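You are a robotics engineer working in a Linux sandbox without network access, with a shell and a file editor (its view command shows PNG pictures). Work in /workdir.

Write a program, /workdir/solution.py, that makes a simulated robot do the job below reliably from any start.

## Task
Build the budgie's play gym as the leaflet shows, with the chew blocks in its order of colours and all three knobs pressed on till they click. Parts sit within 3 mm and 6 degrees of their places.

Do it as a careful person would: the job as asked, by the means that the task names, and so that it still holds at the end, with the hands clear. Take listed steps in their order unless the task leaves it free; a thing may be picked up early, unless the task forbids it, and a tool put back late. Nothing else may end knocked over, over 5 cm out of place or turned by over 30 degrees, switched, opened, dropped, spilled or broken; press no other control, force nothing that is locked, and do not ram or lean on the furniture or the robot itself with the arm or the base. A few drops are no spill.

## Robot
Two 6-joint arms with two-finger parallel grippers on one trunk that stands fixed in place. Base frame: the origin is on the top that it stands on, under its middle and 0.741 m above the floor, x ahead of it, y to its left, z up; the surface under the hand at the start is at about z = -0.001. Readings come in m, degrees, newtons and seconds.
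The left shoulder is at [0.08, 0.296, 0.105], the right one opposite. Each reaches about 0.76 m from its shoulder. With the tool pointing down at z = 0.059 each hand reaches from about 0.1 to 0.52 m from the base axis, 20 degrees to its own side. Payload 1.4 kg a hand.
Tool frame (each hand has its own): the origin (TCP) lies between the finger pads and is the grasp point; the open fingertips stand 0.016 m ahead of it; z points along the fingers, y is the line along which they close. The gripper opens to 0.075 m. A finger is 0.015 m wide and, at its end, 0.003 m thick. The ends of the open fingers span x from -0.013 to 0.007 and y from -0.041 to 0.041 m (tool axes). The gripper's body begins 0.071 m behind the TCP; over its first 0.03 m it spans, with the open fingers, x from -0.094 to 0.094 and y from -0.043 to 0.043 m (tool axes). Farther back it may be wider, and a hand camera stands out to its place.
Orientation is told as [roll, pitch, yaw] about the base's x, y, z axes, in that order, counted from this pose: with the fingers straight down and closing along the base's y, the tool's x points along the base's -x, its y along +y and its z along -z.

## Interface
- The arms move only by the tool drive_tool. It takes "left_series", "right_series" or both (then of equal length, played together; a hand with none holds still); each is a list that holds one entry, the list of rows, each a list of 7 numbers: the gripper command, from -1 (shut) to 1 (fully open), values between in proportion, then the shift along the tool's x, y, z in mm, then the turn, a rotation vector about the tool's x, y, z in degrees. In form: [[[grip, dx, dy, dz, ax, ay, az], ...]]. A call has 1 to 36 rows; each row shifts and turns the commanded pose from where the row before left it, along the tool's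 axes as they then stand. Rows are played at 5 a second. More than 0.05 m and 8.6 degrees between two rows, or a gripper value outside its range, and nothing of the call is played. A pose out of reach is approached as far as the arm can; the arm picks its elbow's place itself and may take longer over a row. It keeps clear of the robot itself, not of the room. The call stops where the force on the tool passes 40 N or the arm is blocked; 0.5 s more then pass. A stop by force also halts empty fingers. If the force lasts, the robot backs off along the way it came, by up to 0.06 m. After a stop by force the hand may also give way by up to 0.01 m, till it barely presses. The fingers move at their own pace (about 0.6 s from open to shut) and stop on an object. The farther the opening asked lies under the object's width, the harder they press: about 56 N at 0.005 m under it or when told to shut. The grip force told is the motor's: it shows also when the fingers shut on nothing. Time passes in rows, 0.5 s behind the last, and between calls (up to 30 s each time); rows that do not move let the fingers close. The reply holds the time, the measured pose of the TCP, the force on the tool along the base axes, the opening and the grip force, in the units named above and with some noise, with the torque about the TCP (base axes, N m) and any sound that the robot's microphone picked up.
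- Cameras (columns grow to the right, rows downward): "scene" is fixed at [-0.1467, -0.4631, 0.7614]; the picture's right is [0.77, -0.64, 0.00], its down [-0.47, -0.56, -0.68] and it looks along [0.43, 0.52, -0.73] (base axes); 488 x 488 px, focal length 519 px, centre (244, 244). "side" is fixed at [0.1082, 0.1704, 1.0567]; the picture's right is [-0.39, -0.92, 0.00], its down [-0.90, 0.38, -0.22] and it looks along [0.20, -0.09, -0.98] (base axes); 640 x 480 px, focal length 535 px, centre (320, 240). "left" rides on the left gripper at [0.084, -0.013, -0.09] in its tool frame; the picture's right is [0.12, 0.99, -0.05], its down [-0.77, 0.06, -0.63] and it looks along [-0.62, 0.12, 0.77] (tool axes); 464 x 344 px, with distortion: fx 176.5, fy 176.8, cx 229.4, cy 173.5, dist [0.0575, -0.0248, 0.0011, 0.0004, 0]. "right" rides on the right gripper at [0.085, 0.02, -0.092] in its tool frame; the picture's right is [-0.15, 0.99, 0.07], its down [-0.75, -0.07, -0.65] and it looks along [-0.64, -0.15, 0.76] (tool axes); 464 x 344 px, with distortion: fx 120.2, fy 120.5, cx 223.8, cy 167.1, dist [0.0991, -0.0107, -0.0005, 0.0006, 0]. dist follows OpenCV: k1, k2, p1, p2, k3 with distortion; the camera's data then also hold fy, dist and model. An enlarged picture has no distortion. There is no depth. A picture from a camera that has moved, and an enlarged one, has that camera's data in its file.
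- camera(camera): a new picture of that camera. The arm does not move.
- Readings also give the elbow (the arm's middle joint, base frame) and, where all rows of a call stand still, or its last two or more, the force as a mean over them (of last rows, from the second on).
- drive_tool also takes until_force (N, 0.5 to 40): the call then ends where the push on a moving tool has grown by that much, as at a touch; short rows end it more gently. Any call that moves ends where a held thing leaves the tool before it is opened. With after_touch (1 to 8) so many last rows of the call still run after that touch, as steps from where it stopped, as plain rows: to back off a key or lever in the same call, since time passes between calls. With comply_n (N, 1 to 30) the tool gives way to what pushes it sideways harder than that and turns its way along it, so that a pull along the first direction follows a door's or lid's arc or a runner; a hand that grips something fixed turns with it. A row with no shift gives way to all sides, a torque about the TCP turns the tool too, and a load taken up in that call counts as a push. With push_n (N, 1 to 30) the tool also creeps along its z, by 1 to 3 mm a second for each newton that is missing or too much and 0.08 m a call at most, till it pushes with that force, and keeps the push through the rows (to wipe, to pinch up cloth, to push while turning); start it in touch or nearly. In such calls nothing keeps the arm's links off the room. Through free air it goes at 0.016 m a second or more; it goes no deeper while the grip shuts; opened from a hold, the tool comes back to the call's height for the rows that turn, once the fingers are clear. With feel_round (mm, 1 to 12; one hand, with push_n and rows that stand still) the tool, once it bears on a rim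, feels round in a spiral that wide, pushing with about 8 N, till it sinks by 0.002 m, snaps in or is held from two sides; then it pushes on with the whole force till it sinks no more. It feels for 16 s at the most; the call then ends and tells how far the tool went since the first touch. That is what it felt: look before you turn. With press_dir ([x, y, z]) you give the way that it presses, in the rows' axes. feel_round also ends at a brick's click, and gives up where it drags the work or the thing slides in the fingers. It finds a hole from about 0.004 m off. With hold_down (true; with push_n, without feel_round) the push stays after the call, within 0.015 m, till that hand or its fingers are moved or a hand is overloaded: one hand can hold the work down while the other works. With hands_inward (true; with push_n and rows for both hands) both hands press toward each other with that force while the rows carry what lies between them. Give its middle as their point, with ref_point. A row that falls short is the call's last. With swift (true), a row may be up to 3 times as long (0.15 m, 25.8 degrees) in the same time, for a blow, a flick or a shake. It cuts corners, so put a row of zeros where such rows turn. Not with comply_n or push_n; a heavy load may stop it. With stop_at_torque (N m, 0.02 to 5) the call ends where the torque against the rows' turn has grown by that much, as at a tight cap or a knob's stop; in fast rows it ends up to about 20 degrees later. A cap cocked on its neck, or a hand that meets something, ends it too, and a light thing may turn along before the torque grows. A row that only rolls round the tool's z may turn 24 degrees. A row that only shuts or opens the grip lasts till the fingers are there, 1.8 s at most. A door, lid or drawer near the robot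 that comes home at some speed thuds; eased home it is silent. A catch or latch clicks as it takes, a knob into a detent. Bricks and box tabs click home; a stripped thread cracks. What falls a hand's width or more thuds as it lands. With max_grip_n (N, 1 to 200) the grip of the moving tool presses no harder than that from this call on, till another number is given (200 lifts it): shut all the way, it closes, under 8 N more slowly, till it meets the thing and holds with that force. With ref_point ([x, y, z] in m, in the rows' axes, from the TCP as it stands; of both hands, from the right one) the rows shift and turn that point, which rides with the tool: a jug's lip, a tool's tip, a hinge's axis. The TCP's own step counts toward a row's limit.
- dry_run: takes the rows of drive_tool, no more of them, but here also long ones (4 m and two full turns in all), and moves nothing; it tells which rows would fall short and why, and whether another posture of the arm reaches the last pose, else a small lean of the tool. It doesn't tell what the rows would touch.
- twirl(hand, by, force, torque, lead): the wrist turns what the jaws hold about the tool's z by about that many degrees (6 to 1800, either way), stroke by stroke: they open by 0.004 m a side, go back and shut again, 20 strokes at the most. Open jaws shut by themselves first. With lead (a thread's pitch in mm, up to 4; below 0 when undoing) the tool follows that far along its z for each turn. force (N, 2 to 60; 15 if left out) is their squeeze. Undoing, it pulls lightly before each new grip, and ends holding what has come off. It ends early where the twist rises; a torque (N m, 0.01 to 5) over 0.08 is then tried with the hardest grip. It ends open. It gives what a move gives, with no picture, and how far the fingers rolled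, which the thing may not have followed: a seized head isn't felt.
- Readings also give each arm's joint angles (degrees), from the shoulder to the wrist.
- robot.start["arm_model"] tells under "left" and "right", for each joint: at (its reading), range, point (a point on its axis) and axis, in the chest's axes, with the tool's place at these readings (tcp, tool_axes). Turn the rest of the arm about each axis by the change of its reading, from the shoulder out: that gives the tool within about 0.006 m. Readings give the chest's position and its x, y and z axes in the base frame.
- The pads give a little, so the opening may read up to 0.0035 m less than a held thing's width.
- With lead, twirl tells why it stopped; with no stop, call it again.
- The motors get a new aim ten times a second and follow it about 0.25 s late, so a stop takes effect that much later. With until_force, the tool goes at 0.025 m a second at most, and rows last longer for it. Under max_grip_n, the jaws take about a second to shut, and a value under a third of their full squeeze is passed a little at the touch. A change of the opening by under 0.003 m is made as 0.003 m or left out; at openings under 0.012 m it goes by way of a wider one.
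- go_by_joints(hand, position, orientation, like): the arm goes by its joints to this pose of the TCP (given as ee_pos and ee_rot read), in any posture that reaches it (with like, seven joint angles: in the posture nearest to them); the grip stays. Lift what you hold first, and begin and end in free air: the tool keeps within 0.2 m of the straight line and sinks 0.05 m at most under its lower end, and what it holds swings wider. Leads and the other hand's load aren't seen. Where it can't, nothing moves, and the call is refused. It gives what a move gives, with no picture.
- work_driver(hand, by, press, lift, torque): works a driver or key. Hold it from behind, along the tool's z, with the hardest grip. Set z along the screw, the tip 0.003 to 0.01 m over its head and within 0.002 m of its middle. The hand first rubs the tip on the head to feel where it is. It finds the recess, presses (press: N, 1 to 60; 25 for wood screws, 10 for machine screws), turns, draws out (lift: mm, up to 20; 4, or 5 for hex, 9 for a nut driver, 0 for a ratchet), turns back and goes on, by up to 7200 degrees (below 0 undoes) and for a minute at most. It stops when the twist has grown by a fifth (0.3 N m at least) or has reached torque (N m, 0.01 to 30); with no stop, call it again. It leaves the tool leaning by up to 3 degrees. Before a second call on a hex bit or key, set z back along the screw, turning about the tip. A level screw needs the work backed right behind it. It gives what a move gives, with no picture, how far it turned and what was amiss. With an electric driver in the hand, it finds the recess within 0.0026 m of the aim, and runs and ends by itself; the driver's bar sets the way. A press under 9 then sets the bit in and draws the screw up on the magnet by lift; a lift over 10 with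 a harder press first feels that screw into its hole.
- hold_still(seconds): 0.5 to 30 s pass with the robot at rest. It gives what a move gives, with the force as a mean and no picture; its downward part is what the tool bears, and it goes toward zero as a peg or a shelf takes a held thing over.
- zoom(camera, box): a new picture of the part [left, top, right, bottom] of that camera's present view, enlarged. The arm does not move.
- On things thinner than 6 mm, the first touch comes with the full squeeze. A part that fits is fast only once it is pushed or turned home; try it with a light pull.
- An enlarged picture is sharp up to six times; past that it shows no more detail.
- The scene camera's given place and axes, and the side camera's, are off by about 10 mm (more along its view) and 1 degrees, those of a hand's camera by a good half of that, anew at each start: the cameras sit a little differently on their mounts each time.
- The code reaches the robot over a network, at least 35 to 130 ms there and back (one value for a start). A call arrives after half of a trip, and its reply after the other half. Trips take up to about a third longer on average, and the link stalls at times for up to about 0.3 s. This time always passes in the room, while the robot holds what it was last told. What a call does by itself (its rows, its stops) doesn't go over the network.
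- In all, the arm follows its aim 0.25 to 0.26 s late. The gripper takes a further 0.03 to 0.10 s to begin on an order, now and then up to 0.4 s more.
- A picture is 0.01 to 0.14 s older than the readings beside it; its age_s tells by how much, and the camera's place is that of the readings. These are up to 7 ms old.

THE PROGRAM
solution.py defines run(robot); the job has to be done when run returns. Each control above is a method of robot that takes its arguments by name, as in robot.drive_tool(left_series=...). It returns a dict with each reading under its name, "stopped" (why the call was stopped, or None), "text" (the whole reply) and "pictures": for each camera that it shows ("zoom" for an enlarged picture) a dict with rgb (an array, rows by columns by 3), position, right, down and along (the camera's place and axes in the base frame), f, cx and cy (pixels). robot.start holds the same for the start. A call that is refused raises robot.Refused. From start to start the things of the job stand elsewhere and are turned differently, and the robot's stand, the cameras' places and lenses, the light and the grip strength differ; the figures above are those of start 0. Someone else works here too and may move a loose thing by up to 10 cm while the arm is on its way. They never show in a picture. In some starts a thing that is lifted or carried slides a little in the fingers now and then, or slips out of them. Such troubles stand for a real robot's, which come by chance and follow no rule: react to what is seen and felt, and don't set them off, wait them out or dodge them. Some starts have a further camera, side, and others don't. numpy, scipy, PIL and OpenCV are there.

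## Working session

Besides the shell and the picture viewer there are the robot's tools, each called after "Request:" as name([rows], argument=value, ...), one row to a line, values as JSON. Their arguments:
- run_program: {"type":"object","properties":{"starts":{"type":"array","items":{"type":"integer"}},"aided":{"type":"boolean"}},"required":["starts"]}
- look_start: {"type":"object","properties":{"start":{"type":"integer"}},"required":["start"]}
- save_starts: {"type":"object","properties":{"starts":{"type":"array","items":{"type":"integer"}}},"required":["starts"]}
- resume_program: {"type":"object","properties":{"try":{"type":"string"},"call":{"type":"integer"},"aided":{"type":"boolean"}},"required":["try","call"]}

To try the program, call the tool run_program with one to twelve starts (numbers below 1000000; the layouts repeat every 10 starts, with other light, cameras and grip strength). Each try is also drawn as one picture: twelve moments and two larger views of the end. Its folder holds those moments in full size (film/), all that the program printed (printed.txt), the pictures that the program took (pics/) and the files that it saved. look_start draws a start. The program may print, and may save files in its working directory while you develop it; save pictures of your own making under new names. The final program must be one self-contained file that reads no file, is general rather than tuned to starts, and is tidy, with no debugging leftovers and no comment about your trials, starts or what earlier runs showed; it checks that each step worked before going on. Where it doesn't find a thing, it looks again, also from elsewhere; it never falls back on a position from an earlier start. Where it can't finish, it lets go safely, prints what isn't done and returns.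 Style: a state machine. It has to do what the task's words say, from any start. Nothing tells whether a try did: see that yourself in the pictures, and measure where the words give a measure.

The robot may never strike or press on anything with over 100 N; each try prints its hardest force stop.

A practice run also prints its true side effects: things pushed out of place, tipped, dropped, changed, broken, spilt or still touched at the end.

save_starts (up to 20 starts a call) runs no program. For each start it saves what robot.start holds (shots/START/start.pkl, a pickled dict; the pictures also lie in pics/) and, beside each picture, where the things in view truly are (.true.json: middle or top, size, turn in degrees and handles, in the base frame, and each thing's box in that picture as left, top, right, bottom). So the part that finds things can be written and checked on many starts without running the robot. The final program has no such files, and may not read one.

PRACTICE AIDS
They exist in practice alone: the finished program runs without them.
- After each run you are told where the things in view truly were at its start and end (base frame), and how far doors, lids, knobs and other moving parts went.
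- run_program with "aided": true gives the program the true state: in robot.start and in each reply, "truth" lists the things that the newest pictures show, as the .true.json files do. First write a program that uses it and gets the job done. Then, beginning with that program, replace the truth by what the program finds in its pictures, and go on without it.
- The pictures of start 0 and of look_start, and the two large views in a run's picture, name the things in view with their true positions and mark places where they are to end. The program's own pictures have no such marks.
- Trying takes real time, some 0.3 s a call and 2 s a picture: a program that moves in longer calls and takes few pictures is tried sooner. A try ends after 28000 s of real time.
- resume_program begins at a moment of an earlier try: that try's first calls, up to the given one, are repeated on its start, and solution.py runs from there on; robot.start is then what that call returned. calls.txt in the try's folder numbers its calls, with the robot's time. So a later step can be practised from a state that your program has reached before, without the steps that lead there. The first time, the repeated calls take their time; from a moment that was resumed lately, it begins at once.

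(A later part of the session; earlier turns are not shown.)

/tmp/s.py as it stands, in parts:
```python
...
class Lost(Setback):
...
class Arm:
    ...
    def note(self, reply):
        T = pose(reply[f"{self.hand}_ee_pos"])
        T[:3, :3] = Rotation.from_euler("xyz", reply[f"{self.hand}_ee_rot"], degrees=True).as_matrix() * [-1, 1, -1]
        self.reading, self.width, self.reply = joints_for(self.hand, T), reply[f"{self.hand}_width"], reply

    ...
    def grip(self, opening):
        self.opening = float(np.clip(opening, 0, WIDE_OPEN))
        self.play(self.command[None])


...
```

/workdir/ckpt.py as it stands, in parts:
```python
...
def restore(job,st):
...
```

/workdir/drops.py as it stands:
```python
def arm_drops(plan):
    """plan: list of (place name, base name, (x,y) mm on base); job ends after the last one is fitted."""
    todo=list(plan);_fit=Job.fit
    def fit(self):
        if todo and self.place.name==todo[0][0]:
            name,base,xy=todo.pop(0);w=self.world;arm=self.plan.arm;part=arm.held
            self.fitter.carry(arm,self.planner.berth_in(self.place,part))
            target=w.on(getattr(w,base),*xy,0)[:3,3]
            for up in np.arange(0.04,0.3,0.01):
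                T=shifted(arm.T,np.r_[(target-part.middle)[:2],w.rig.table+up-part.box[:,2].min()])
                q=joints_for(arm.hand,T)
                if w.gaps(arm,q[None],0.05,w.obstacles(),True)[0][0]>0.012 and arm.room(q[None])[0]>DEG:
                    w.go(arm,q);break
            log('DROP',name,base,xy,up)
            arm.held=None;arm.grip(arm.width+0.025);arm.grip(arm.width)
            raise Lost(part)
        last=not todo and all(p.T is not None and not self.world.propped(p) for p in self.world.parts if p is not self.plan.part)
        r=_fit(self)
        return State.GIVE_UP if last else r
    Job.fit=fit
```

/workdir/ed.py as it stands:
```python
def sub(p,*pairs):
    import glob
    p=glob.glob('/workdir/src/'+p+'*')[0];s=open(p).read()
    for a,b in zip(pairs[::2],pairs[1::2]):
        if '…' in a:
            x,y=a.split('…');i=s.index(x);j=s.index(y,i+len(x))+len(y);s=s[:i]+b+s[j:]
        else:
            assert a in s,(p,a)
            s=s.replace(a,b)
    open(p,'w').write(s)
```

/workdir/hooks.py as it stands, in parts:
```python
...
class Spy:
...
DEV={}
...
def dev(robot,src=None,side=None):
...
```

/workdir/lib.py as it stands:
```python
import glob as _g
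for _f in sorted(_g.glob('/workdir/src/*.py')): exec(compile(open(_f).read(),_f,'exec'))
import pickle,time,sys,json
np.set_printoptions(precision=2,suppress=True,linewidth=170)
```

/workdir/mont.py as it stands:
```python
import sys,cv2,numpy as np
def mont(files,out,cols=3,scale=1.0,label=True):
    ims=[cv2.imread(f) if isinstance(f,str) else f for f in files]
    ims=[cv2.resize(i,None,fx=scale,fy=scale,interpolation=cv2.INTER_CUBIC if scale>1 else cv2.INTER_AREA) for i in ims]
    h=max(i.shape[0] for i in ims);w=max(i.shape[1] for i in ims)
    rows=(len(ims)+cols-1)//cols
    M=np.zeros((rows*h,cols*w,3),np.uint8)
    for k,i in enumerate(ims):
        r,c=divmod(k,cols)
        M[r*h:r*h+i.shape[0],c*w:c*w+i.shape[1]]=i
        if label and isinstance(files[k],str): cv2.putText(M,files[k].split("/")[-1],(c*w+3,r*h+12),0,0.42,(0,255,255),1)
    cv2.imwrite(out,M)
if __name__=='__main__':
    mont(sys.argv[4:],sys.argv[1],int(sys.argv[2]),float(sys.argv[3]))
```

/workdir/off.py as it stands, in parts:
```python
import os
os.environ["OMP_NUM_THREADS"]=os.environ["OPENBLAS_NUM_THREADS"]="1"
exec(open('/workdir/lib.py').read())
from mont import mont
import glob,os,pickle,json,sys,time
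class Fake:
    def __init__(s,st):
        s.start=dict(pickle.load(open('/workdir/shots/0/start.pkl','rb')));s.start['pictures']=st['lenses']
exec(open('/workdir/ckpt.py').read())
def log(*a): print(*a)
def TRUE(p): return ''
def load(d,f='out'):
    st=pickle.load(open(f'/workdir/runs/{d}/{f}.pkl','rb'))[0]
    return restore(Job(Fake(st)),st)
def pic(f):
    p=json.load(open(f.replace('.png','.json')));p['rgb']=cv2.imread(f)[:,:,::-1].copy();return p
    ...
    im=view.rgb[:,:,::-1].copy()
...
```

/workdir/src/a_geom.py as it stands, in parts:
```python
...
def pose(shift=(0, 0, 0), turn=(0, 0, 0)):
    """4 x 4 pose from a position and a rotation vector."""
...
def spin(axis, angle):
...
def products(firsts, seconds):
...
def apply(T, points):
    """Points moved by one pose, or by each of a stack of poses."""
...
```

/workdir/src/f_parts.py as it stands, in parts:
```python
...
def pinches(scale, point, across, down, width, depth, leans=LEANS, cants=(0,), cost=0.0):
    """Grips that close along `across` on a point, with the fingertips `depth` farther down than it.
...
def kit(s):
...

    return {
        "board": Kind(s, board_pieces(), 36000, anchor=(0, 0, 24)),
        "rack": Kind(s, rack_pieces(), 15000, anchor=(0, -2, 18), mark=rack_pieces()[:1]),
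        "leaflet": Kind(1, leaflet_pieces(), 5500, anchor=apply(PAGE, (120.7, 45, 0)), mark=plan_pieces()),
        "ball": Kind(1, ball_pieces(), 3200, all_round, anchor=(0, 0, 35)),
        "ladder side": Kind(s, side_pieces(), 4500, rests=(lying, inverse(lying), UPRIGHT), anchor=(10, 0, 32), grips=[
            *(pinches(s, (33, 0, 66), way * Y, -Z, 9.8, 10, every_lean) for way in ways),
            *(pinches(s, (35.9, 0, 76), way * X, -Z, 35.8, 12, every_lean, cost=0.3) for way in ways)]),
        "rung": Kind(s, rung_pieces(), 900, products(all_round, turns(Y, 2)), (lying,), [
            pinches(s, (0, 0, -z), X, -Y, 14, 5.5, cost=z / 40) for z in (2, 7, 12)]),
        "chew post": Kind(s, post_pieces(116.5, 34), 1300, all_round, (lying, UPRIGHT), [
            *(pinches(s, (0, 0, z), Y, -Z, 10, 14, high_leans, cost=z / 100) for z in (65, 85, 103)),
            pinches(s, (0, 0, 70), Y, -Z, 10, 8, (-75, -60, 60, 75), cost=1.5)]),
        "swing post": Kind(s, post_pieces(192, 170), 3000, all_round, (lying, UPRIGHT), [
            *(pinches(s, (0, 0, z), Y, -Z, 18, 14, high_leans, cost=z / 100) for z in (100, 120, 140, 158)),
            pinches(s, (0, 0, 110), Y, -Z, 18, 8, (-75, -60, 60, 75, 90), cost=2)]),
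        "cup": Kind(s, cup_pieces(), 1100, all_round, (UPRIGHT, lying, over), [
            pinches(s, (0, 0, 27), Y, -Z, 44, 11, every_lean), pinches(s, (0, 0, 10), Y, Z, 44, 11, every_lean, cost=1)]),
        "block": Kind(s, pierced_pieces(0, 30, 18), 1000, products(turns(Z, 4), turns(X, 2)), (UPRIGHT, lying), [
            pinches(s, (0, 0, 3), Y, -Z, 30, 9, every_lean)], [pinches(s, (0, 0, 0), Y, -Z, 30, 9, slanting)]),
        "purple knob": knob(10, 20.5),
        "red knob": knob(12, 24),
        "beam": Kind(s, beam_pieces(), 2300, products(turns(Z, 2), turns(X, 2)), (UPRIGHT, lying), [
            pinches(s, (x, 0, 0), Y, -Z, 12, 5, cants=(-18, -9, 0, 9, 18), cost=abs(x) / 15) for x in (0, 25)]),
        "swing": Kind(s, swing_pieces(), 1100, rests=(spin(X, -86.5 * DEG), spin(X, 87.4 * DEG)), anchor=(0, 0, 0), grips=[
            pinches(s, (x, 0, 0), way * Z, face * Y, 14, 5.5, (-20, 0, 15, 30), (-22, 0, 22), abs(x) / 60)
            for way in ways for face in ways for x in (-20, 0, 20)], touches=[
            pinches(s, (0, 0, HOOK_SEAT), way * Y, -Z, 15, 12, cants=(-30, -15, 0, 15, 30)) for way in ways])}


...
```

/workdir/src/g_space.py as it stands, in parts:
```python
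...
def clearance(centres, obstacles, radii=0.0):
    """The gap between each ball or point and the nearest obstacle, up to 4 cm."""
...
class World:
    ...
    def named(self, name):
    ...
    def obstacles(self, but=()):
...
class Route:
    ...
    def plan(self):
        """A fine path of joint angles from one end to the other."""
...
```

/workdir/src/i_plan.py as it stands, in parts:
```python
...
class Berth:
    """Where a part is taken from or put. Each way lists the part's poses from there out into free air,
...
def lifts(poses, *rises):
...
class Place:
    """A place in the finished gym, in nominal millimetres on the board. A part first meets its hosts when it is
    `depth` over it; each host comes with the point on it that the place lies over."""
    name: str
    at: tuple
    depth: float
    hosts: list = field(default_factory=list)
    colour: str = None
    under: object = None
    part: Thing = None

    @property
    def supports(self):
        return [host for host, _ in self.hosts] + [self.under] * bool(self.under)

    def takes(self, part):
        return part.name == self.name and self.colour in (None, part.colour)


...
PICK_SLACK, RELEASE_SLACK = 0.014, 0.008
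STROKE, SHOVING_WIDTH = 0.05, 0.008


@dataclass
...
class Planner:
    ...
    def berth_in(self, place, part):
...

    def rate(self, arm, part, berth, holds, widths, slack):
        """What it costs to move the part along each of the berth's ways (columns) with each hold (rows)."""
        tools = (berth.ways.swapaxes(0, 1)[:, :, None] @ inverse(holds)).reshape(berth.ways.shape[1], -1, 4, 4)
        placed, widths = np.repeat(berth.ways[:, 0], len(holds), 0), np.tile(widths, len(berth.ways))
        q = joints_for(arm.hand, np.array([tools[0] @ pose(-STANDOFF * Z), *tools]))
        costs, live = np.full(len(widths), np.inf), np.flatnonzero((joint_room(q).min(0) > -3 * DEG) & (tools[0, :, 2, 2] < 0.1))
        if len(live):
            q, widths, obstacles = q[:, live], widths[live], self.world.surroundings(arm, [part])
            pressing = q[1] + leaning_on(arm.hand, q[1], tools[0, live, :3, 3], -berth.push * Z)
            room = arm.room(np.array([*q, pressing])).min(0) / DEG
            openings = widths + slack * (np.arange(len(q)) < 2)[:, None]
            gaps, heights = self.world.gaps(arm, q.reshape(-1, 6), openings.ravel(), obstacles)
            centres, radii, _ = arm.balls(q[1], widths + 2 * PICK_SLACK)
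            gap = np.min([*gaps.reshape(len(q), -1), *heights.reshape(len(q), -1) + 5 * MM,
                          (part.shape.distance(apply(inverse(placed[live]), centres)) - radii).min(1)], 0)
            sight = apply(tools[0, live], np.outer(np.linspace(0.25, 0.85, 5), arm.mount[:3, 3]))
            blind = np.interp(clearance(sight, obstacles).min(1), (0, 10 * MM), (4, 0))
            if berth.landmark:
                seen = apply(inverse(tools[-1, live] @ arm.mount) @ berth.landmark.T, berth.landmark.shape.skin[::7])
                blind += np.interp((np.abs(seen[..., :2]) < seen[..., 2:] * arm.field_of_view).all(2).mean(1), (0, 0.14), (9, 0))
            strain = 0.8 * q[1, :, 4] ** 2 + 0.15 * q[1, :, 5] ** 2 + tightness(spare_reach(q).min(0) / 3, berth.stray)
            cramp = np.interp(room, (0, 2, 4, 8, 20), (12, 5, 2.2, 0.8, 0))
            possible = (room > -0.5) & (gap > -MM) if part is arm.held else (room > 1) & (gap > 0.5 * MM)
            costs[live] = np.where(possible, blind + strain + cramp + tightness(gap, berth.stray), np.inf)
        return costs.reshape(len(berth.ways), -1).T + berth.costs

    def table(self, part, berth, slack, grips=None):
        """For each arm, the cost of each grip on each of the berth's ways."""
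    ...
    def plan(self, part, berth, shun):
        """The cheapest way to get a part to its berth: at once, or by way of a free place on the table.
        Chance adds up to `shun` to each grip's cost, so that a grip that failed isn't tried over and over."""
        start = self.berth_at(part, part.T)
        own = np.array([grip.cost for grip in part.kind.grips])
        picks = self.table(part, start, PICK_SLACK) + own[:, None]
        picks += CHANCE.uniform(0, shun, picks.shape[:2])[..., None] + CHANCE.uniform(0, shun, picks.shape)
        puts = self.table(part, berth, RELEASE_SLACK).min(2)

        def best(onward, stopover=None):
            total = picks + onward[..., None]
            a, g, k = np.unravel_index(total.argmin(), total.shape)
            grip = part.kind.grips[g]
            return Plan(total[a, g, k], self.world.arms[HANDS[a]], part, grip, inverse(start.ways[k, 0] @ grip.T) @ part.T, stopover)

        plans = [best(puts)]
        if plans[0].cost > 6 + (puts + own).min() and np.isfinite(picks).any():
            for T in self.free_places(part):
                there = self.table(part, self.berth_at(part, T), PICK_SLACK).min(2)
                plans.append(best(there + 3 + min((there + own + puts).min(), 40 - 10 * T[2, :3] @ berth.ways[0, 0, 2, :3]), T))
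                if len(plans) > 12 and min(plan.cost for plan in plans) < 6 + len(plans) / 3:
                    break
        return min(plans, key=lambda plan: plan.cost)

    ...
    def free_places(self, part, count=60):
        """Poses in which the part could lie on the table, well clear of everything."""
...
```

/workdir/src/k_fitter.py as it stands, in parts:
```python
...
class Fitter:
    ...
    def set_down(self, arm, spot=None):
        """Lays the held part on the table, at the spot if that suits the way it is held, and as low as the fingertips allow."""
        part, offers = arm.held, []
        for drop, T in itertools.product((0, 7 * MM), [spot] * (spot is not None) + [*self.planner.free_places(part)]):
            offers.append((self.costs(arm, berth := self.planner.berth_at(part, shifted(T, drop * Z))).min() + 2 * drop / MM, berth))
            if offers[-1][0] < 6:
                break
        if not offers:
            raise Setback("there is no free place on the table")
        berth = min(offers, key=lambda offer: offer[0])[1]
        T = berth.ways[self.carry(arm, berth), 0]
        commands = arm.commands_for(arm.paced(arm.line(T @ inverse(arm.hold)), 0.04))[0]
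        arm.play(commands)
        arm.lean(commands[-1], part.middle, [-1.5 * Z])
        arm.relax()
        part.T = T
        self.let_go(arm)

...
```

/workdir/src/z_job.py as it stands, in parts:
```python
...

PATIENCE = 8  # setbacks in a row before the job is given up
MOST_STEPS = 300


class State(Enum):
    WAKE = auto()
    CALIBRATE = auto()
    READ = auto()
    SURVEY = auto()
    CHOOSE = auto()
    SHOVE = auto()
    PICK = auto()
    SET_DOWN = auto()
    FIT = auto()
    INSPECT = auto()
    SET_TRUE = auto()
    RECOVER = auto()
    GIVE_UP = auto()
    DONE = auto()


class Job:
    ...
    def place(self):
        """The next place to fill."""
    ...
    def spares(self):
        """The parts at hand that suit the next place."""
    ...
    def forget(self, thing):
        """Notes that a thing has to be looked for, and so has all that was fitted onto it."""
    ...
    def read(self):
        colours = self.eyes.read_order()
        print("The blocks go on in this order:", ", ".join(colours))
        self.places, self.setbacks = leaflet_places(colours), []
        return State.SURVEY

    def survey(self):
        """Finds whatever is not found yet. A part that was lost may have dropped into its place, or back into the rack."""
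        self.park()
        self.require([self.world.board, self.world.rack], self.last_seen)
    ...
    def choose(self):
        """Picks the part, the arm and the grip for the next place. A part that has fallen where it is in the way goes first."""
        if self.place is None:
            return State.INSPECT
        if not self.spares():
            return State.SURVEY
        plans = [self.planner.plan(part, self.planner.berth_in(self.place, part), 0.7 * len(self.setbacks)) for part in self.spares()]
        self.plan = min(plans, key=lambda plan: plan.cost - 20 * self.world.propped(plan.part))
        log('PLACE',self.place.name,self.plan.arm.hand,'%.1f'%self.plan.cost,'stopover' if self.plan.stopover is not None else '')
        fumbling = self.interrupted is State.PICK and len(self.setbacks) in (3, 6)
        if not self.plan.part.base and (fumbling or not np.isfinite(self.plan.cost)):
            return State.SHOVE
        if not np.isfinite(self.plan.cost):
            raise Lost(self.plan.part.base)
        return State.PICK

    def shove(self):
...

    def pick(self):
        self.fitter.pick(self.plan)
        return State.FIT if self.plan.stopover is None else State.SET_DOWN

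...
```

View /workdir/v/a.png

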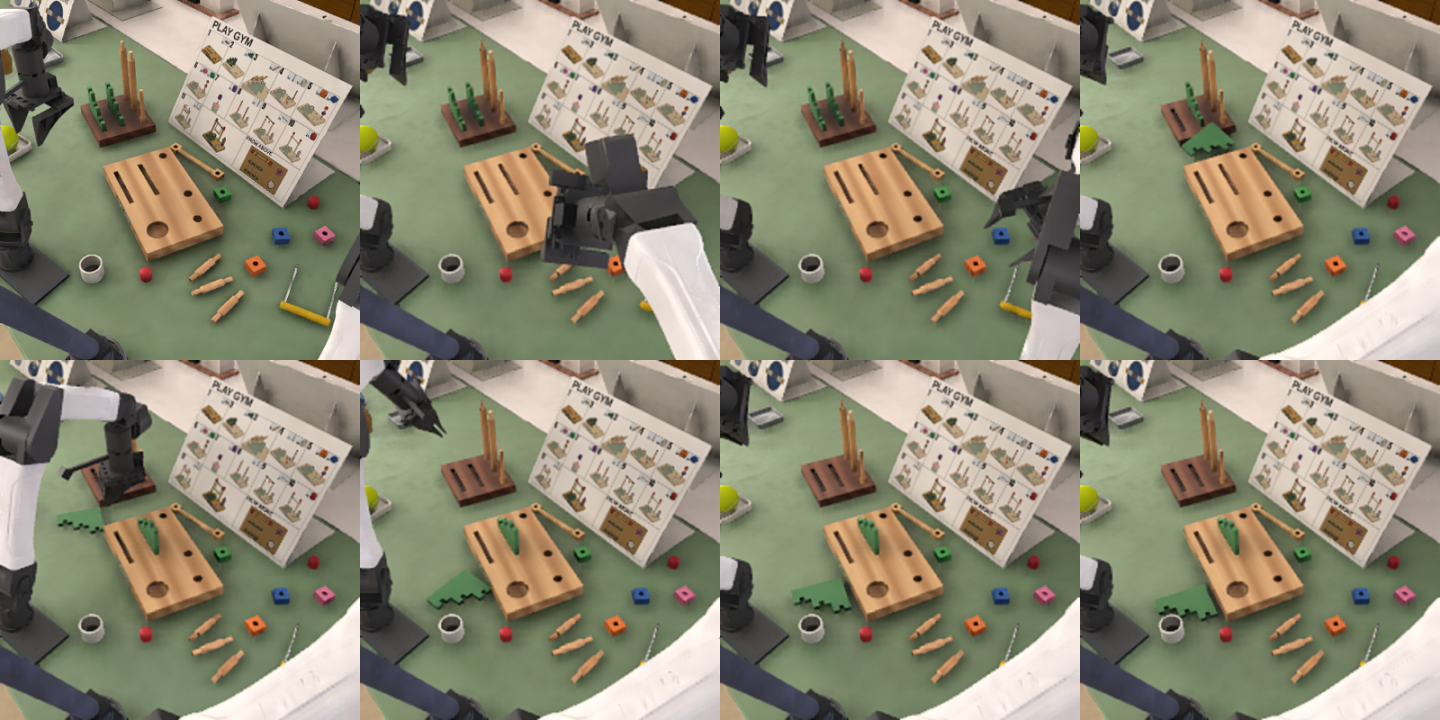

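```bash
cd /workdir && cat > chain.py <<'E'
from off import *
import off
from multiprocessing import Pool
def one(a):
    d,name,k=a
    for f in sorted(glob.glob('runs/%s/ck*'%d),key=os.path.getmtime):
        job=load(d,f.split('/')[-1][:-4])
        if job.place and job.place.name==name: break
    w=job.world;part=job.spares()[0];part.base=part.seat=None;out=[]
    if k>=len(part.kind.rests): return
    rest=part.kind.rests[k];rng=np.random.default_rng(k)
    for trial in range(6):
        while True:
            T=pose((rng.uniform(.22,.5),rng.uniform(-.35,.4),w.rig.table),Z*rng.uniform(-3.2,3.2))@rest
            if clearance(apply(T,part.shape.skin),w.obstacles([part])).min()>.015: break
        part.T=T;s=[]
        for hop in range(4):
            p=job.planner.plan(part,job.planner.berth_in(job.place,part),0)
            s.append('%.0f'%p.cost)
            if not np.isfinite(p.cost) or p.stopover is None: break
            part.T=p.stopover
        else: s.append('LOOP')
        out.append('>'.join(s))
    return '%s %s rest%d: %s'%(d[-3:],name,k,' '.join(out))
if __name__=='__main__':
    names=sys.argv[2:] or ['ladder side','rung','chew post','cup','block','purple knob','swing post','beam','red knob','swing']
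    with Pool(min(8,os.cpu_count())) as P:
        for r in P.imap(one,[(d,n,k) for d in sys.argv[1].split(',') for n in names for k in range(3)]):
            if r: print(r,flush=True)
E
nproc; timeout 560 python3 chain.py 046_start203
```

```text
2
203 ladder side rest0: inf inf inf inf inf inf
203 ladder side rest1: inf inf inf inf inf inf
203 ladder side rest2: 1 1 1 0 1 0
203 rung rest0: 2 2 2 2 2 7>1
203 chew post rest0: 3 5 10>3 inf 3 3
203 chew post rest1: 1 1 1 1 1 1
203 cup rest0: 1 1 1 1 1 1
203 cup rest1: 9>3 12>5 12>6 inf 10>3 10
203 cup rest2: 9>3 18>2 9>3 13>6 16>5 19>11
203 block rest0: 3 3 6>2 2 3 2
203 block rest1: 7>2 5 3 inf 6>2 8>2
203 purple knob rest0: 3 3 3 6 3 3
203 purple knob rest1: 5 5 9>3 3 3 7
203 purple knob rest2: inf inf inf inf inf inf
203 swing post rest0: 4 8 14>5 7 9 6
203 swing post rest1: 2 2 2 2 2 2
203 beam rest0: 10 5 5 6 6 5
203 beam rest1: inf inf inf inf inf inf
203 red knob rest0: 2 3 6>2 3 6 2
203 red knob rest1: 4 5 10>4 3 3 5
203 red knob rest2: 12>3 14>4 19>11 inf 50>14>4 inf
203 swing rest0: 12 14>9 8 9 14>9 10
203 swing rest1: 47>46>46>46>LOOP 46>46>46>46>LOOP 46>46>46>46>LOOP 46>46>46>46>LOOP 46>46>46>46>LOOP 46>46>46>46>LOOP
```

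```bash
cd /workdir && ls -d runs/042* | cut -c15- | tr '\n' ' ' && cat > face.py <<'E'
from off import *
seen=set()
for d in sorted(glob.glob('runs/04[26]_*')+glob.glob('runs/037_*'),reverse=True):
    if d[-1] in seen: continue
    f=max(glob.glob(d+'/ck*'),key=os.path.getmtime);job=load(d[5:],f.split('/')[-1][:-4])
    for f in sorted(glob.glob(d+'/ck*'),key=os.path.getmtime)[::-1]:
        job=load(d[5:],f.split('/')[-1][:-4])
        if job.place: break
    if job.place.name!='swing': continue
    seen.add(d[-1]);part=job.spares()[0]
    puts=job.planner.table(part,job.planner.berth_in(job.place,part),RELEASE_SLACK).min(2).min(0)
    up=np.array([g.T[1,2]>0 for g in part.kind.grips])
    print(d[-3:],'lies rest%d'%(part.T[2,1]>0),'rest0 %.1f rest1 %.1f'%(puts[up].min(),puts[~up].min()))
E
python3 face.py
```

```text
188 189 190 191 192 193 194 195 196 197 198 199 209 lies rest0 rest0 7.8 rest1 3.0
205 lies rest0 rest0 7.8 rest1 2.5
204 lies rest0 rest0 7.7 rest1 inf
203 lies rest0 rest0 7.4 rest1 inf
188 lies rest0 rest0 7.9 rest1 inf
197 lies rest0 rest0 7.8 rest1 inf
196 lies rest0 rest0 7.6 rest1 inf
192 lies rest0 rest0 7.8 rest1 3.8
191 lies rest0 rest0 7.9 rest1 inf
190 lies rest0 rest0 7.7 rest1 2.3
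```

```bash
cd /workdir && python3 - <<'E'
from ed import sub
sub('f','''every_lean, cost=0.3) for way in ways)]),
''','''every_lean, cost=0.3) for way in ways),
            *(pinches(s, (35.9, 0, 76), way * X, face * Y, 35.8, 3, (-33, 25, 35, 45), cost=5) for way in ways for face in ways)]),
''','''            pinches(s, (x, 0, 0), way * Z, face * Y, 14, 5.5, (-20, 0, 15, 30), (-22, 0, 22), abs(x) / 60)
            for way in ways for face in ways for x in (-20, 0, 20)], touches=[
''','''            pinches(s, (x, 0, 0), way * Z, face * Y, 14, 5.5, leans, cants, cost + abs(x) / 60) for way in ways for face in ways
            for x in (-20, 0, 20) for leans, cants, cost in (((-20, 0, 15, 30), (-22, 0, 22), 0), ((38, 45), (0,), 5))], touches=[
''')
sub('i','''STROKE, SHOVING_WIDTH = 0.05, 0.008
''','''STROKE, SHOVING_WIDTH = 0.05, 0.008
DEAD_END = 40  # the cost of a stopover from which no way is known to the part's place
''','''.min(), 40 - 10 *''','''.min(), DEAD_END - 10 *''','''    def rate(self, arm,''','''    def perches(self, swing):
        """The ways to stand the swing on one end of its bar, leaning so that it topples onto its other face."""
        poses = self.free_places(swing)
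        poses = products(poses[poses[:, 2, 1] * swing.T[2, 1] < 0], [spin(Z, 76 * DEG), spin(Z, -76 * DEG)])
        poses[:, 2, 3] += self.world.rig.table - apply(poses, swing.shape.points)[..., 2].min(1)
        return Berth(lifts(poses, 0, 0.03))

    def rate(self, arm,''')
sub('k','''        berth = min(offers, key=lambda offer: offer[0])[1]
        T = berth.ways''','''        self.lay(arm, min(offers, key=lambda offer: offer[0])[1])

    def lay(self, arm, berth):
        part = arm.held
        T = berth.ways''')
sub('z','''    SHOVE = auto()
''','''    SHOVE = auto()
    TURN_OVER = auto()
''','''            raise Lost(self.plan.part.base)
        return State.PICK
''','''            raise Lost(self.plan.part.base)
        return State.TURN_OVER if self.place.name == "swing" and self.plan.cost > DEAD_END else State.PICK
''','''    def pick(self):
''','''    def turn_over(self):
        """Gets the swing onto its other face, since no grip on this one can hang it."""
        swing, berth = self.plan.part, self.planner.perches(self.plan.part)
        self.plan = self.planner.plan(swing, berth, 0.7 * len(self.setbacks))
        if self.plan.cost > DEAD_END:
            return State.SHOVE
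        if self.plan.stopover is not None:
            return State.PICK
        self.fitter.pick(self.plan)
        self.fitter.lay(self.plan.arm, berth)
        self.last_seen, swing.T = swing.middle, None
        return State.SURVEY

    def pick(self):
''','''PATIENCE = 8  # setbacks in a row before the job is given up
''','''PATIENCE = 8  # setbacks in a row before the job is given up
MOST_PLANS = 25  # for one place
''','''            return State.SURVEY
        plans = [''','''            return State.SURVEY
        self.place.plans += 1
        if self.place.plans > MOST_PLANS:
            return State.GIVE_UP
        plans = [''')
sub('i','''    part: Thing = None

    @property
    def supports''','''    part: Thing = None
    plans: int = 0

    @property
    def supports''')
E
python3 - <<'E'
s=open('/workdir/chain.py').read()
s=s.replace("""            s.append('%.0f'%p.cost)
""","""            if name=='swing' and DEAD_END<p.cost<1e9:
                p=job.planner.plan(part,job.planner.perches(part),0);s.append('turn')
            s.append('%.0f'%p.cost)
""")
open('/workdir/chain.py','w').write(s)
E
timeout 560 python3 chain.py 046_start203,046_start204,046_start188 'ladder side' swing
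```

```text
203 ladder side rest0: 50>50>50>50>LOOP 17>1 12>1 50>13>0 inf inf
203 ladder side rest1: inf 19>7 14>1 10 50>50>inf 9
203 ladder side rest2: 1 1 1 0 1 0
203 swing rest0: 12 15>9 8 9 14>9 10
203 swing rest1: turn>14>turn>8 turn>8 turn>8 turn>8 turn>8 turn>9
204 ladder side rest0: 50>50>50>50>LOOP 50>50>50>50>LOOP 18>1 50>50>50>50>LOOP 50>50>50>12>LOOP 53>13>1
204 ladder side rest1: 12>1 12>1 50>50>50>50>LOOP 51>51>18>7 50>50>50>14>LOOP 50>50>50>50>LOOP
204 ladder side rest2: 1 1 1 1 1 1
204 swing rest0: 13 20>9 14>9 9 9 11
204 swing rest1: turn>9 turn>8 turn>9 turn>8 turn>9 turn>9
188 ladder side rest0: 51>50>50>50>LOOP 13>1 50>50>50>50>LOOP 51>14>1 50>50>50>51>LOOP 13>1
188 ladder side rest1: 21>2 12>1 50>15>1 13>2 14>2 13>1
188 ladder side rest2: 5>0 1 1 1 0 4
188 swing rest0: 13 12 14>9 9 10 9
188 swing rest1: turn>9 turn>12 turn>11 turn>11 turn>11 turn>14>turn>12
```

```bash
cd /workdir && python3 - <<'E'
from ed import sub
sub('i','''            for T in self.free_places(part):
                there =''','''            upward = (berth.ways[:, 0, 2, :3] @ np.array([grip.T[:3, 2] for grip in part.kind.grips]).T).min(0)
            afterward = own + np.minimum(puts, DEAD_END + 10 * (1 + upward))
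            for T in self.free_places(part):
                there =''','''min((there + own + puts).min(), DEAD_END - 10 * T[2, :3] @ berth.ways[0, 0, 2, :3]), T))''','''(there + afterward).min(), T))''',
'''DEAD_END = 40  # the cost of a stopover from which no way is known to the part's place''','''DEAD_END = 40  # the least cost of a grip that doesn't lead to the part's place''')
E
timeout 560 python3 chain.py 046_start203,046_start204,046_start188 'ladder side' cup
cat > solution.py <<'EOT'
exec(open('/workdir/lib.py').read());exec(open('/workdir/hooks.py').read())
import glob
PATIENCE=5
_f=Job.fit
def fit(self):
    r=_f(self);return r if self.place.name=='ladder side' else State.GIVE_UP
Job.fit=fit
def run(robot):
    st=pickle.load(open(min(glob.glob('/workdir/runs/049_start314/ck*'),key=os.path.getmtime),'rb'))[0]
    spy=Spy(robot);spy.start['pictures']=st['lenses']
    DEV['job']=job=restore(Job(spy),st)
    for a in job.arms.values(): a.note(robot.start);a.adrift=True;a.command=a.reading;a.opening=a.width
    job.choose();part=job.plan.part=job.world.named('ladder side')[1]
    job.forget(part);job.last_seen=np.array([.43,.33,.1]);job.run(State.SURVEY)
EOT
```

```text
203 ladder side rest0: 70>63>13>1 16>1 13>1 64>12>0 inf inf
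203 ladder side rest1: inf 19>7 14>1 10 70>65>16>1 9
203 ladder side rest2: 1 1 1 0 1 0
203 cup rest0: 1 1 1 1 1 1
203 cup rest1: 9>3 8>2 11>5 inf 11>3 8>4
203 cup rest2: 9>3 12>5 18>5 15>4 9>2 10>3
204 ladder side rest0: 62>19>1 60>12>1 19>2 63>15>3 63>12>1 66>17>3
204 ladder side rest1: 13>2 20>1 60>13>1 19>7 inf 63>11>1
204 ladder side rest2: 1 1 1 1 1 1
204 cup rest0: 2 1 2 2 2 1
204 cup rest1: 10>3 7 2 9>3 4 9>3
204 cup rest2: 14>4 10>2 15>5 11>4 10>4 11>3
188 ladder side rest0: 64>15>0 13>1 63>13>1 64>12>1 62>63>13>2 12>1
188 ladder side rest1: 14>2 16>0 63>15>4 15>2 12>1 15>1
188 ladder side rest2: 5>1 1 1 1 0 4
188 cup rest0: 1 1 2 2 1 1
188 cup rest1: 4 11>4 11>3 10 inf 13>7
188 cup rest2: 15>7 55>8>3 68>11>5 12>3 24>8>3 19>3
```

Request:
resume_program(try="048_start314", call=147, aided=true)

```text
start 314: the program ran to its end; ended at 493 s after 181 calls; force stops 0; side effects: none; picture: runs/051_start314/film.png
truly, at the start (base frame, m): play gym board middle [0.36, 0.182, 0.009], turned -116.0 degrees; swing post middle [0.59, 0.502, 0.096], turned 13.0 degrees; swing post middle [0.564, 0.448, 0.096], turned 25.0 degrees; top beam middle [0.519, 0.202, 0.0], turned 85.0 degrees; yellow swing middle [0.359, -0.195, 0.003], turned -76.0 degrees; ladder side middle [0.514, 0.472, 0.048], turned 64.0 degrees; ladder side middle [0.469, 0.493, 0.048], turned 64.0 degrees; ladder rung middle [0.282, -0.005, 0.0], turned -97.0 degrees; ladder rung middle [0.256, -0.042, 0.0], turned -117.0 degrees; ladder rung middle [0.24, -0.089, 0.0], turned -95.0 degrees; chew post middle [0.538, 0.394, 0.058], turned 115.0 degrees; blue chew block middle [0.443, -0.081, 0.003], turned -137.0 degrees; orange chew block middle [0.345, -0.081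, 0.003], turned 157.0 degrees; green chew block middle [0.464, 0.083, 0.003], turned 153.0 degrees; pink chew block middle [0.501, -0.151, 0.003], turned 70.0 degrees; treat cup middle [0.134, 0.158, 0.011], turned -12.0 degrees
truly, at the end (base frame, m): play gym board middle [0.36, 0.182, 0.009], turned -116.0 degrees; swing post middle [0.59, 0.502, 0.096], turned 13.0 degrees; swing post middle [0.564, 0.448, 0.096], turned 25.0 degrees; top beam middle [0.519, 0.202, 0.0], turned 85.0 degrees; yellow swing middle [0.359, -0.195, 0.003], turned -76.0 degrees; ladder side middle [0.326, 0.259, 0.054], turned -116.0 degrees; ladder side middle [0.38, 0.233, 0.054], turned -116.0 degrees; ladder rung middle [0.282, -0.005, 0.0], turned -97.0 degrees; ladder rung middle [0.256, -0.042, 0.0], turned -117.0 degrees; ladder rung middle [0.24, -0.089, 0.0], turned -95.0 degrees; chew post middle [0.538, 0.394, 0.058], turned 115.0 degrees; blue chew block middle [0.443, -0.081, 0.003], turned -137.0 degrees; orange chew block middle [0.345, -0.081, 0.003], turned 157.0 degrees; green chew block middle [0.464, 0.083, 0.003], turned 153.0 degrees; pink chew block middle [0.501, -0.151, 0.003], turned 70.0 degrees; treat cup middle [0.134, 0.158, 0.011], turned -12.0 degrees
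Not done: rung, rung, rung, chew post, cup, block, block, block, block, purple knob, swing post, swing post, beam, red knob, red knob, swing
```

```bash
cd /workdir && cat > ev.sh <<'E'
#!/bin/bash
grep "DROP\|fallen\|SETBACK\|PLACE\|SHOVE\|SET_DOWN\|TURN_OVER\|width\|SOUND\|STOPPED\|FINAL" runs/$1/log.txt | head -${2:-44} | sed 's/  */ /g;s/^ [0-9]* //;s/ladder //' | cut -c1-110 | tr '\n' ';'; echo
E
chmod +x ev.sh; ./ev.sh 051_start314
```

```text
0.0 PLACE side left 1.6 ;341.4 fallen [ 0.43 0.33 -0.01] 0.03 T[-0. 0. -2.] 108 pic 98 0.65 0.61 0.56 0.38 0.37 T[-0. 0. -2.] 108;341.4 PLACE side left 19.0 stopover;369.8 width 34.7 of 35.9;371.6 STATE SET_DOWN ;385.4 PLACE side left 1.4 ;399.2 width 9.5 of 9.8;423.5 PLACE side left 9.2 ;441.0 width 9.5 of 9.8;
```

```bash
cd /workdir && sed -i 's/return State.GIVE_UP if last else r/return r/' drops.py && cat >> drops.py <<'E'
def force_turn():
    _c=Job.choose;done=[]
    def choose(self):
        r=_c(self)
        if r is State.PICK and self.place.name=='swing' and not done:
            done.append(1);return State.TURN_OVER
        return r
    Job.choose=choose
E
cat > solution.py <<'EOT'
exec(open('/workdir/lib.py').read());exec(open('/workdir/hooks.py').read());exec(open('/workdir/drops.py').read())
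PATIENCE=6
n=int(os.getcwd().split('start')[-1]);B='board'
arm_drops({321:[('ladder side',B,(0,-150)),('cup',B,(60,20)),('block',B,(50,-20)),('swing post',B,(60,-10))],
 323:[('ladder side',B,(40,0)),('chew post',B,(60,-130)),('purple knob',B,(40,-20)),('beam',B,(50,-80)),('swing',B,(30,-90))],
 326:[('ladder side',B,(135,0)),('rung',B,(150,0)),('red knob',B,(40,0))],
 328:[('ladder side',B,(-50,-90)),('rung',B,(-40,-30)),('chew post',B,(138,0)),('block',B,(-55,-34)),('beam',B,(-55,-34)),('swing',B,(-55,-34))]}[n])
if n in(321,326): force_turn()
def run(robot): dev(robot,side=n%2==0)
EOT
```

```text
(no output)
```

Request:
run_program(starts=[321,323,326,328], aided=true)

```text
start 321: the program ran to its end; ended at 1555 s after 1250 calls; force stops 0; side effects: none; picture: runs/052_start321/film.png
truly, at the start (base frame, m): play gym board middle [0.39, -0.235, 0.013], turned -69.0 degrees; swing post middle [0.438, 0.143, 0.095], turned 66.0 degrees; swing post middle [0.468, 0.034, 0.095], turned -122.0 degrees; top beam middle [0.144, -0.107, 0.004], turned -23.0 degrees; yellow swing middle [0.548, -0.481, 0.008], turned -52.0 degrees; ladder side middle [0.403, 0.075, 0.05], turned 105.0 degrees; ladder side middle [0.358, 0.062, 0.05], turned 105.0 degrees; ladder rung middle [0.252, -0.38, 0.005], turned -85.0 degrees; ladder rung middle [0.341, -0.453, 0.005], turned -58.0 degrees; ladder rung middle [0.414, -0.547, 0.005], turned -37.0 degrees; chew post middle [0.453, 0.088, 0.059], turned 86.0 degrees; orange chew block middle [0.546, -0.305, 0.007], turned -128.0 degrees; blue chew block middle [0.208, -0.582, 0.007], turned -78.0 degrees; green chew block middle [0.535, -0.372, 0.007], turned -72.0 degrees; pink chew block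 middle [0.189, -0.334, 0.007], turned 160.0 degrees; treat cup middle [0.406, -0.709, 0.015], turned -165.0 degrees
truly, at the end (base frame, m): play gym board middle [0.39, -0.236, 0.013], turned -69.0 degrees; swing post middle [0.401, -0.115, 0.098], turned 30.0 degrees; swing post middle [0.449, -0.238, 0.098], turned -3.0 degrees; top beam middle [0.425, -0.177, 0.173], turned -69.0 degrees; yellow swing middle [0.425, -0.176, 0.135], turned -69.0 degrees; ladder side middle [0.315, -0.21, 0.055], turned -69.0 degrees; ladder side middle [0.367, -0.189, 0.055], turned -69.0 degrees; ladder rung middle [0.352, -0.231, 0.088], turned -68.0 degrees; ladder rung middle [0.341, -0.199, 0.066], turned -68.0 degrees; ladder rung middle [0.328, -0.167, 0.043], turned -68.0 degrees; chew post middle [0.463, -0.308, 0.063], turned 107.0 degrees; orange chew block middle [0.463, -0.308, 0.049], turned -160.0 degrees; blue chew block middle [0.463, -0.308, 0.065], turned 21.0 degrees; green chew block middle [0.462, -0.308, 0.082], turned -69.0 degrees; pink chew block middle [0.462, -0.308, 0.099], turned -159.0 degrees; treat cup middle [0.384, -0.33, 0.032], turned -100.0 degrees
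The blocks go on in this order: orange, blue, green, pink
FIT: the ladder side is not where it was
FIT: the cup is not where it was
FIT: the block is not where it was
FIT: the swing post is not where it was
INSPECT: the cup is no longer in its place
PICK: the cup has moved
Built, but not seen to sit true: beam

start 323: the program ran to its end; ended at 2740 s after 1761 calls; force stops 0; side effects: none; picture: runs/052_start323/film.png
truly, at the start (base frame, m): play gym board middle [0.349, 0.093, 0.007], turned -106.0 degrees; swing post middle [0.55, 0.273, 0.099], turned -58.0 degrees; swing post middle [0.567, 0.334, 0.099], turned 131.0 degrees; top beam middle [0.329, 0.441, -0.003], turned 154.0 degrees; yellow swing middle [0.379, -0.319, 0.001], turned -123.0 degrees; ladder side middle [0.511, 0.35, 0.048], turned 75.0 degrees; ladder side middle [0.46, 0.364, 0.048], turned 75.0 degrees; ladder rung middle [0.161, 0.037, -0.002], turned -90.0 degrees; ladder rung middle [0.293, -0.122, -0.002], turned -106.0 degrees; ladder rung middle [0.287, -0.186, -0.002], turned -93.0 degrees; chew post middle [0.584, 0.396, 0.059], turned 7.0 degrees; blue chew block middle [0.181, 0.112, 0.0], turned 104.0 degrees; orange chew block middle [0.24, -0.318, 0.0], turned 58.0 degrees; green chew block middle [0.299, -0.253, 0.0], turned -96.0 degrees; pink chew block middle [0.49, 0.062, 0.0], turned -105.0 degrees; treat cup middle [0.514, 0.152, 0.009], turned 24.0 degrees
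truly, at the end (base frame, m): play gym board middle [0.349, 0.093, 0.007], turned -106.0 degrees; swing post middle [0.442, 0.193, 0.103], turned -104.0 degrees; swing post middle [0.4, 0.051, 0.103], turned 98.0 degrees; top beam middle [0.421, 0.121, 0.188], turned 73.0 degrees; yellow swing middle [0.26, 0.12, 0.04], turned -93.0 degrees; ladder side middle [0.3, 0.168, 0.054], turned -106.0 degrees; ladder side middle [0.361, 0.15, 0.054], turned -106.0 degrees; ladder rung middle [0.321, 0.122, 0.092], turned -107.0 degrees; ladder rung middle [0.341, 0.196, 0.041], turned -107.0 degrees; ladder rung middle [0.33, 0.158, 0.067], turned -107.0 degrees; chew post middle [0.365, -0.022, 0.063], turned 16.0 degrees; blue chew block middle [0.365, -0.022, 0.047], turned 163.0 degrees; orange chew block middle [0.365, -0.023, 0.066], turned 73.0 degrees; green chew block middle [0.365, -0.023, 0.085], turned -17.0 degrees; pink chew block middle [0.365, -0.023, 0.104], turned -106.0 degrees; treat cup middle [0.278, 0.012, 0.028], turned 9.0 degrees
The blocks go on in this order: blue, orange, green, pink
FIT: the ladder side is not where it was
FIT: the chew post is not where it was
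SHOVE: the chew post is not where it was
SHOVE: the chew post is not where it was
SHOVE: the chew post is not where it was
PICK: the chew post has moved
PICK: the fingers did not get round the part
FIT: the purple knob is not where it was
FIT: the beam is not where it was
FIT: the swing is not where it was
SURVEY: no swing is to be found
PICK: the swing is not where it was
SURVEY: no swing is to be found
SURVEY: no swing is to be found
SURVEY: no swing is to be found
SURVEY: no swing is to be found
Not done: swing

start 326: the program ran to its end; ended at 832 s after 648 calls; force stops 0; side effects: none; picture: runs/052_start326/film.png
truly, at the start (base frame, m): play gym board middle [0.334, -0.186, 0.009], turned -96.0 degrees; swing post middle [0.447, 0.118, 0.099], turned 134.0 degrees; swing post middle [0.435, -0.005, 0.099], turned -57.0 degrees; top beam middle [0.1, -0.066, 0.0], turned 111.0 degrees; yellow swing middle [0.462, -0.593, 0.004], turned -132.0 degrees; ladder side middle [0.385, 0.062, 0.049], turned 84.0 degrees; ladder side middle [0.334, 0.067, 0.049], turned 84.0 degrees; ladder rung middle [0.257, -0.405, 0.001], turned -88.0 degrees; ladder rung middle [0.34, -0.456, 0.001], turned -84.0 degrees; ladder rung middle [0.355, -0.489, 0.001], turned -77.0 degrees; chew post middle [0.441, 0.057, 0.06], turned 123.0 degrees; orange chew block middle [0.647, -0.497, 0.003], turned -158.0 degrees; blue chew block middle [0.463, -0.139, 0.003], turned 100.0 degrees; green chew block middle [0.182, -0.217, 0.003], turned 171.0 degrees; pink chew block middle [0.434, -0.428, 0.003], turned -130.0 degrees; treat cup middle [0.246, -0.522, 0.011], turned 18.0 degrees
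truly, at the end (base frame, m): play gym board middle [0.334, -0.186, 0.009], turned -96.0 degrees; swing post middle [0.447, 0.118, 0.099], turned 134.0 degrees; swing post middle [0.435, -0.005, 0.099], turned -57.0 degrees; top beam middle [0.1, -0.066, 0.0], turned 111.0 degrees; yellow swing middle [0.462, -0.593, 0.004], turned -132.0 degrees; ladder side middle [0.275, -0.123, 0.056], turned -96.0 degrees; ladder side middle [0.336, -0.129, 0.056], turned -96.0 degrees; ladder rung middle [0.306, -0.126, 0.067], turned -96.0 degrees; ladder rung middle [0.318, -0.337, 0.001], turned -97.0 degrees; ladder rung middle [0.31, -0.089, 0.043], turned -96.0 degrees; chew post middle [0.441, 0.057, 0.06], turned 123.0 degrees; orange chew block middle [0.647, -0.497, 0.003], turned -158.0 degrees; blue chew block middle [0.463, -0.139, 0.003], turned 100.0 degrees; green chew block middle [0.182, -0.217, 0.003], turned 171.0 degrees; pink chew block middle [0.434, -0.428, 0.003], turned -130.0 degrees; treat cup middle [0.246, -0.522, 0.011], turned 18.0 degrees
The blocks go on in this order: orange, blue, green, pink
FIT: the ladder side is not where it was
FIT: the rung is not where it was
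SHOVE: the rung is not where it was
SHOVE: the rung is not where it was
SHOVE: the rung is not where it was
SHOVE: the rung is not where it was
SHOVE: the rung is not where it was
SHOVE: the rung is not where it was
SHOVE: the rung is not where it was
Not done: rung, chew post, cup, block, block, block, block, purple knob, swing post, swing post, beam, red knob, red knob, swing

start 328: the program ran to its end; ended at 505 s after 399 calls; force stops 0; side effects: none; picture: runs/052_start328/film.png
truly, at the start (base frame, m): play gym board middle [0.376, 0.131, 0.014], turned -109.0 degrees; swing post middle [0.477, 0.358, 0.098], turned -45.0 degrees; swing post middle [0.453, 0.305, 0.098], turned 82.0 degrees; top beam middle [0.202, 0.283, 0.005], turned -129.0 degrees; yellow swing middle [0.43, -0.293, 0.009], turned -119.0 degrees; ladder side middle [0.429, 0.38, 0.052], turned 65.0 degrees; ladder side middle [0.385, 0.4, 0.052], turned 65.0 degrees; ladder rung middle [0.21, -0.039, 0.006], turned -87.0 degrees; ladder rung middle [0.302, -0.099, 0.006], turned -99.0 degrees; ladder rung middle [0.201, -0.177, 0.006], turned -124.0 degrees; chew post middle [0.502, 0.411, 0.062], turned -128.0 degrees; orange chew block middle [0.544, -0.131, 0.008], turned 16.0 degrees; blue chew block middle [0.189, 0.178, 0.008], turned 110.0 degrees; green chew block middle [0.295, -0.202, 0.008], turned -179.0 degrees; pink chew block middle [0.303, -0.3, 0.008], turned -96.0 degrees; treat cup middle [0.091, 0.045, 0.016], turned 130.0 degrees
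truly, at the end (base frame, m): play gym board middle [0.376, 0.131, 0.014], turned -109.0 degrees; swing post middle [0.477, 0.358, 0.098], turned -45.0 degrees; swing post middle [0.453, 0.305, 0.098], turned 82.0 degrees; top beam middle [0.202, 0.283, 0.005], turned -129.0 degrees; yellow swing middle [0.43, -0.293, 0.009], turned -119.0 degrees; ladder side middle [0.39, 0.183, 0.058], turned -109.0 degrees; ladder side middle [0.274, 0.25, 0.004], turned -112.0 degrees; ladder rung middle [0.21, -0.039, 0.006], turned -87.0 degrees; ladder rung middle [0.302, -0.099, 0.006], turned -99.0 degrees; ladder rung middle [0.201, -0.177, 0.006], turned -124.0 degrees; chew post middle [0.502, 0.411, 0.062], turned -128.0 degrees; orange chew block middle [0.544, -0.131, 0.008], turned 16.0 degrees; blue chew block middle [0.186, 0.177, 0.008], turned 108.0 degrees; green chew block middle [0.295, -0.202, 0.008], turned -179.0 degrees; pink chew block middle [0.303, -0.3, 0.008], turned -96.0 degrees; treat cup middle [0.091, 0.045, 0.016], turned 130.0 degrees
The blocks go on in this order: orange, blue, green, pink
FIT: the ladder side is not where it was
SHOVE: the ladder side is not where it was
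SHOVE: the ladder side is not where it was
SHOVE: the ladder side is not where it was
SHOVE: the ladder side is not where it was
SHOVE: the ladder side is not where it was
SHOVE: the ladder side is not where it was
SHOVE: the ladder side is not where it was
Not done: ladder side, rung, rung, rung, chew post, cup, block, block, block, block, purple knob, swing post, swing post, beam, red knob, red knob, swing
```

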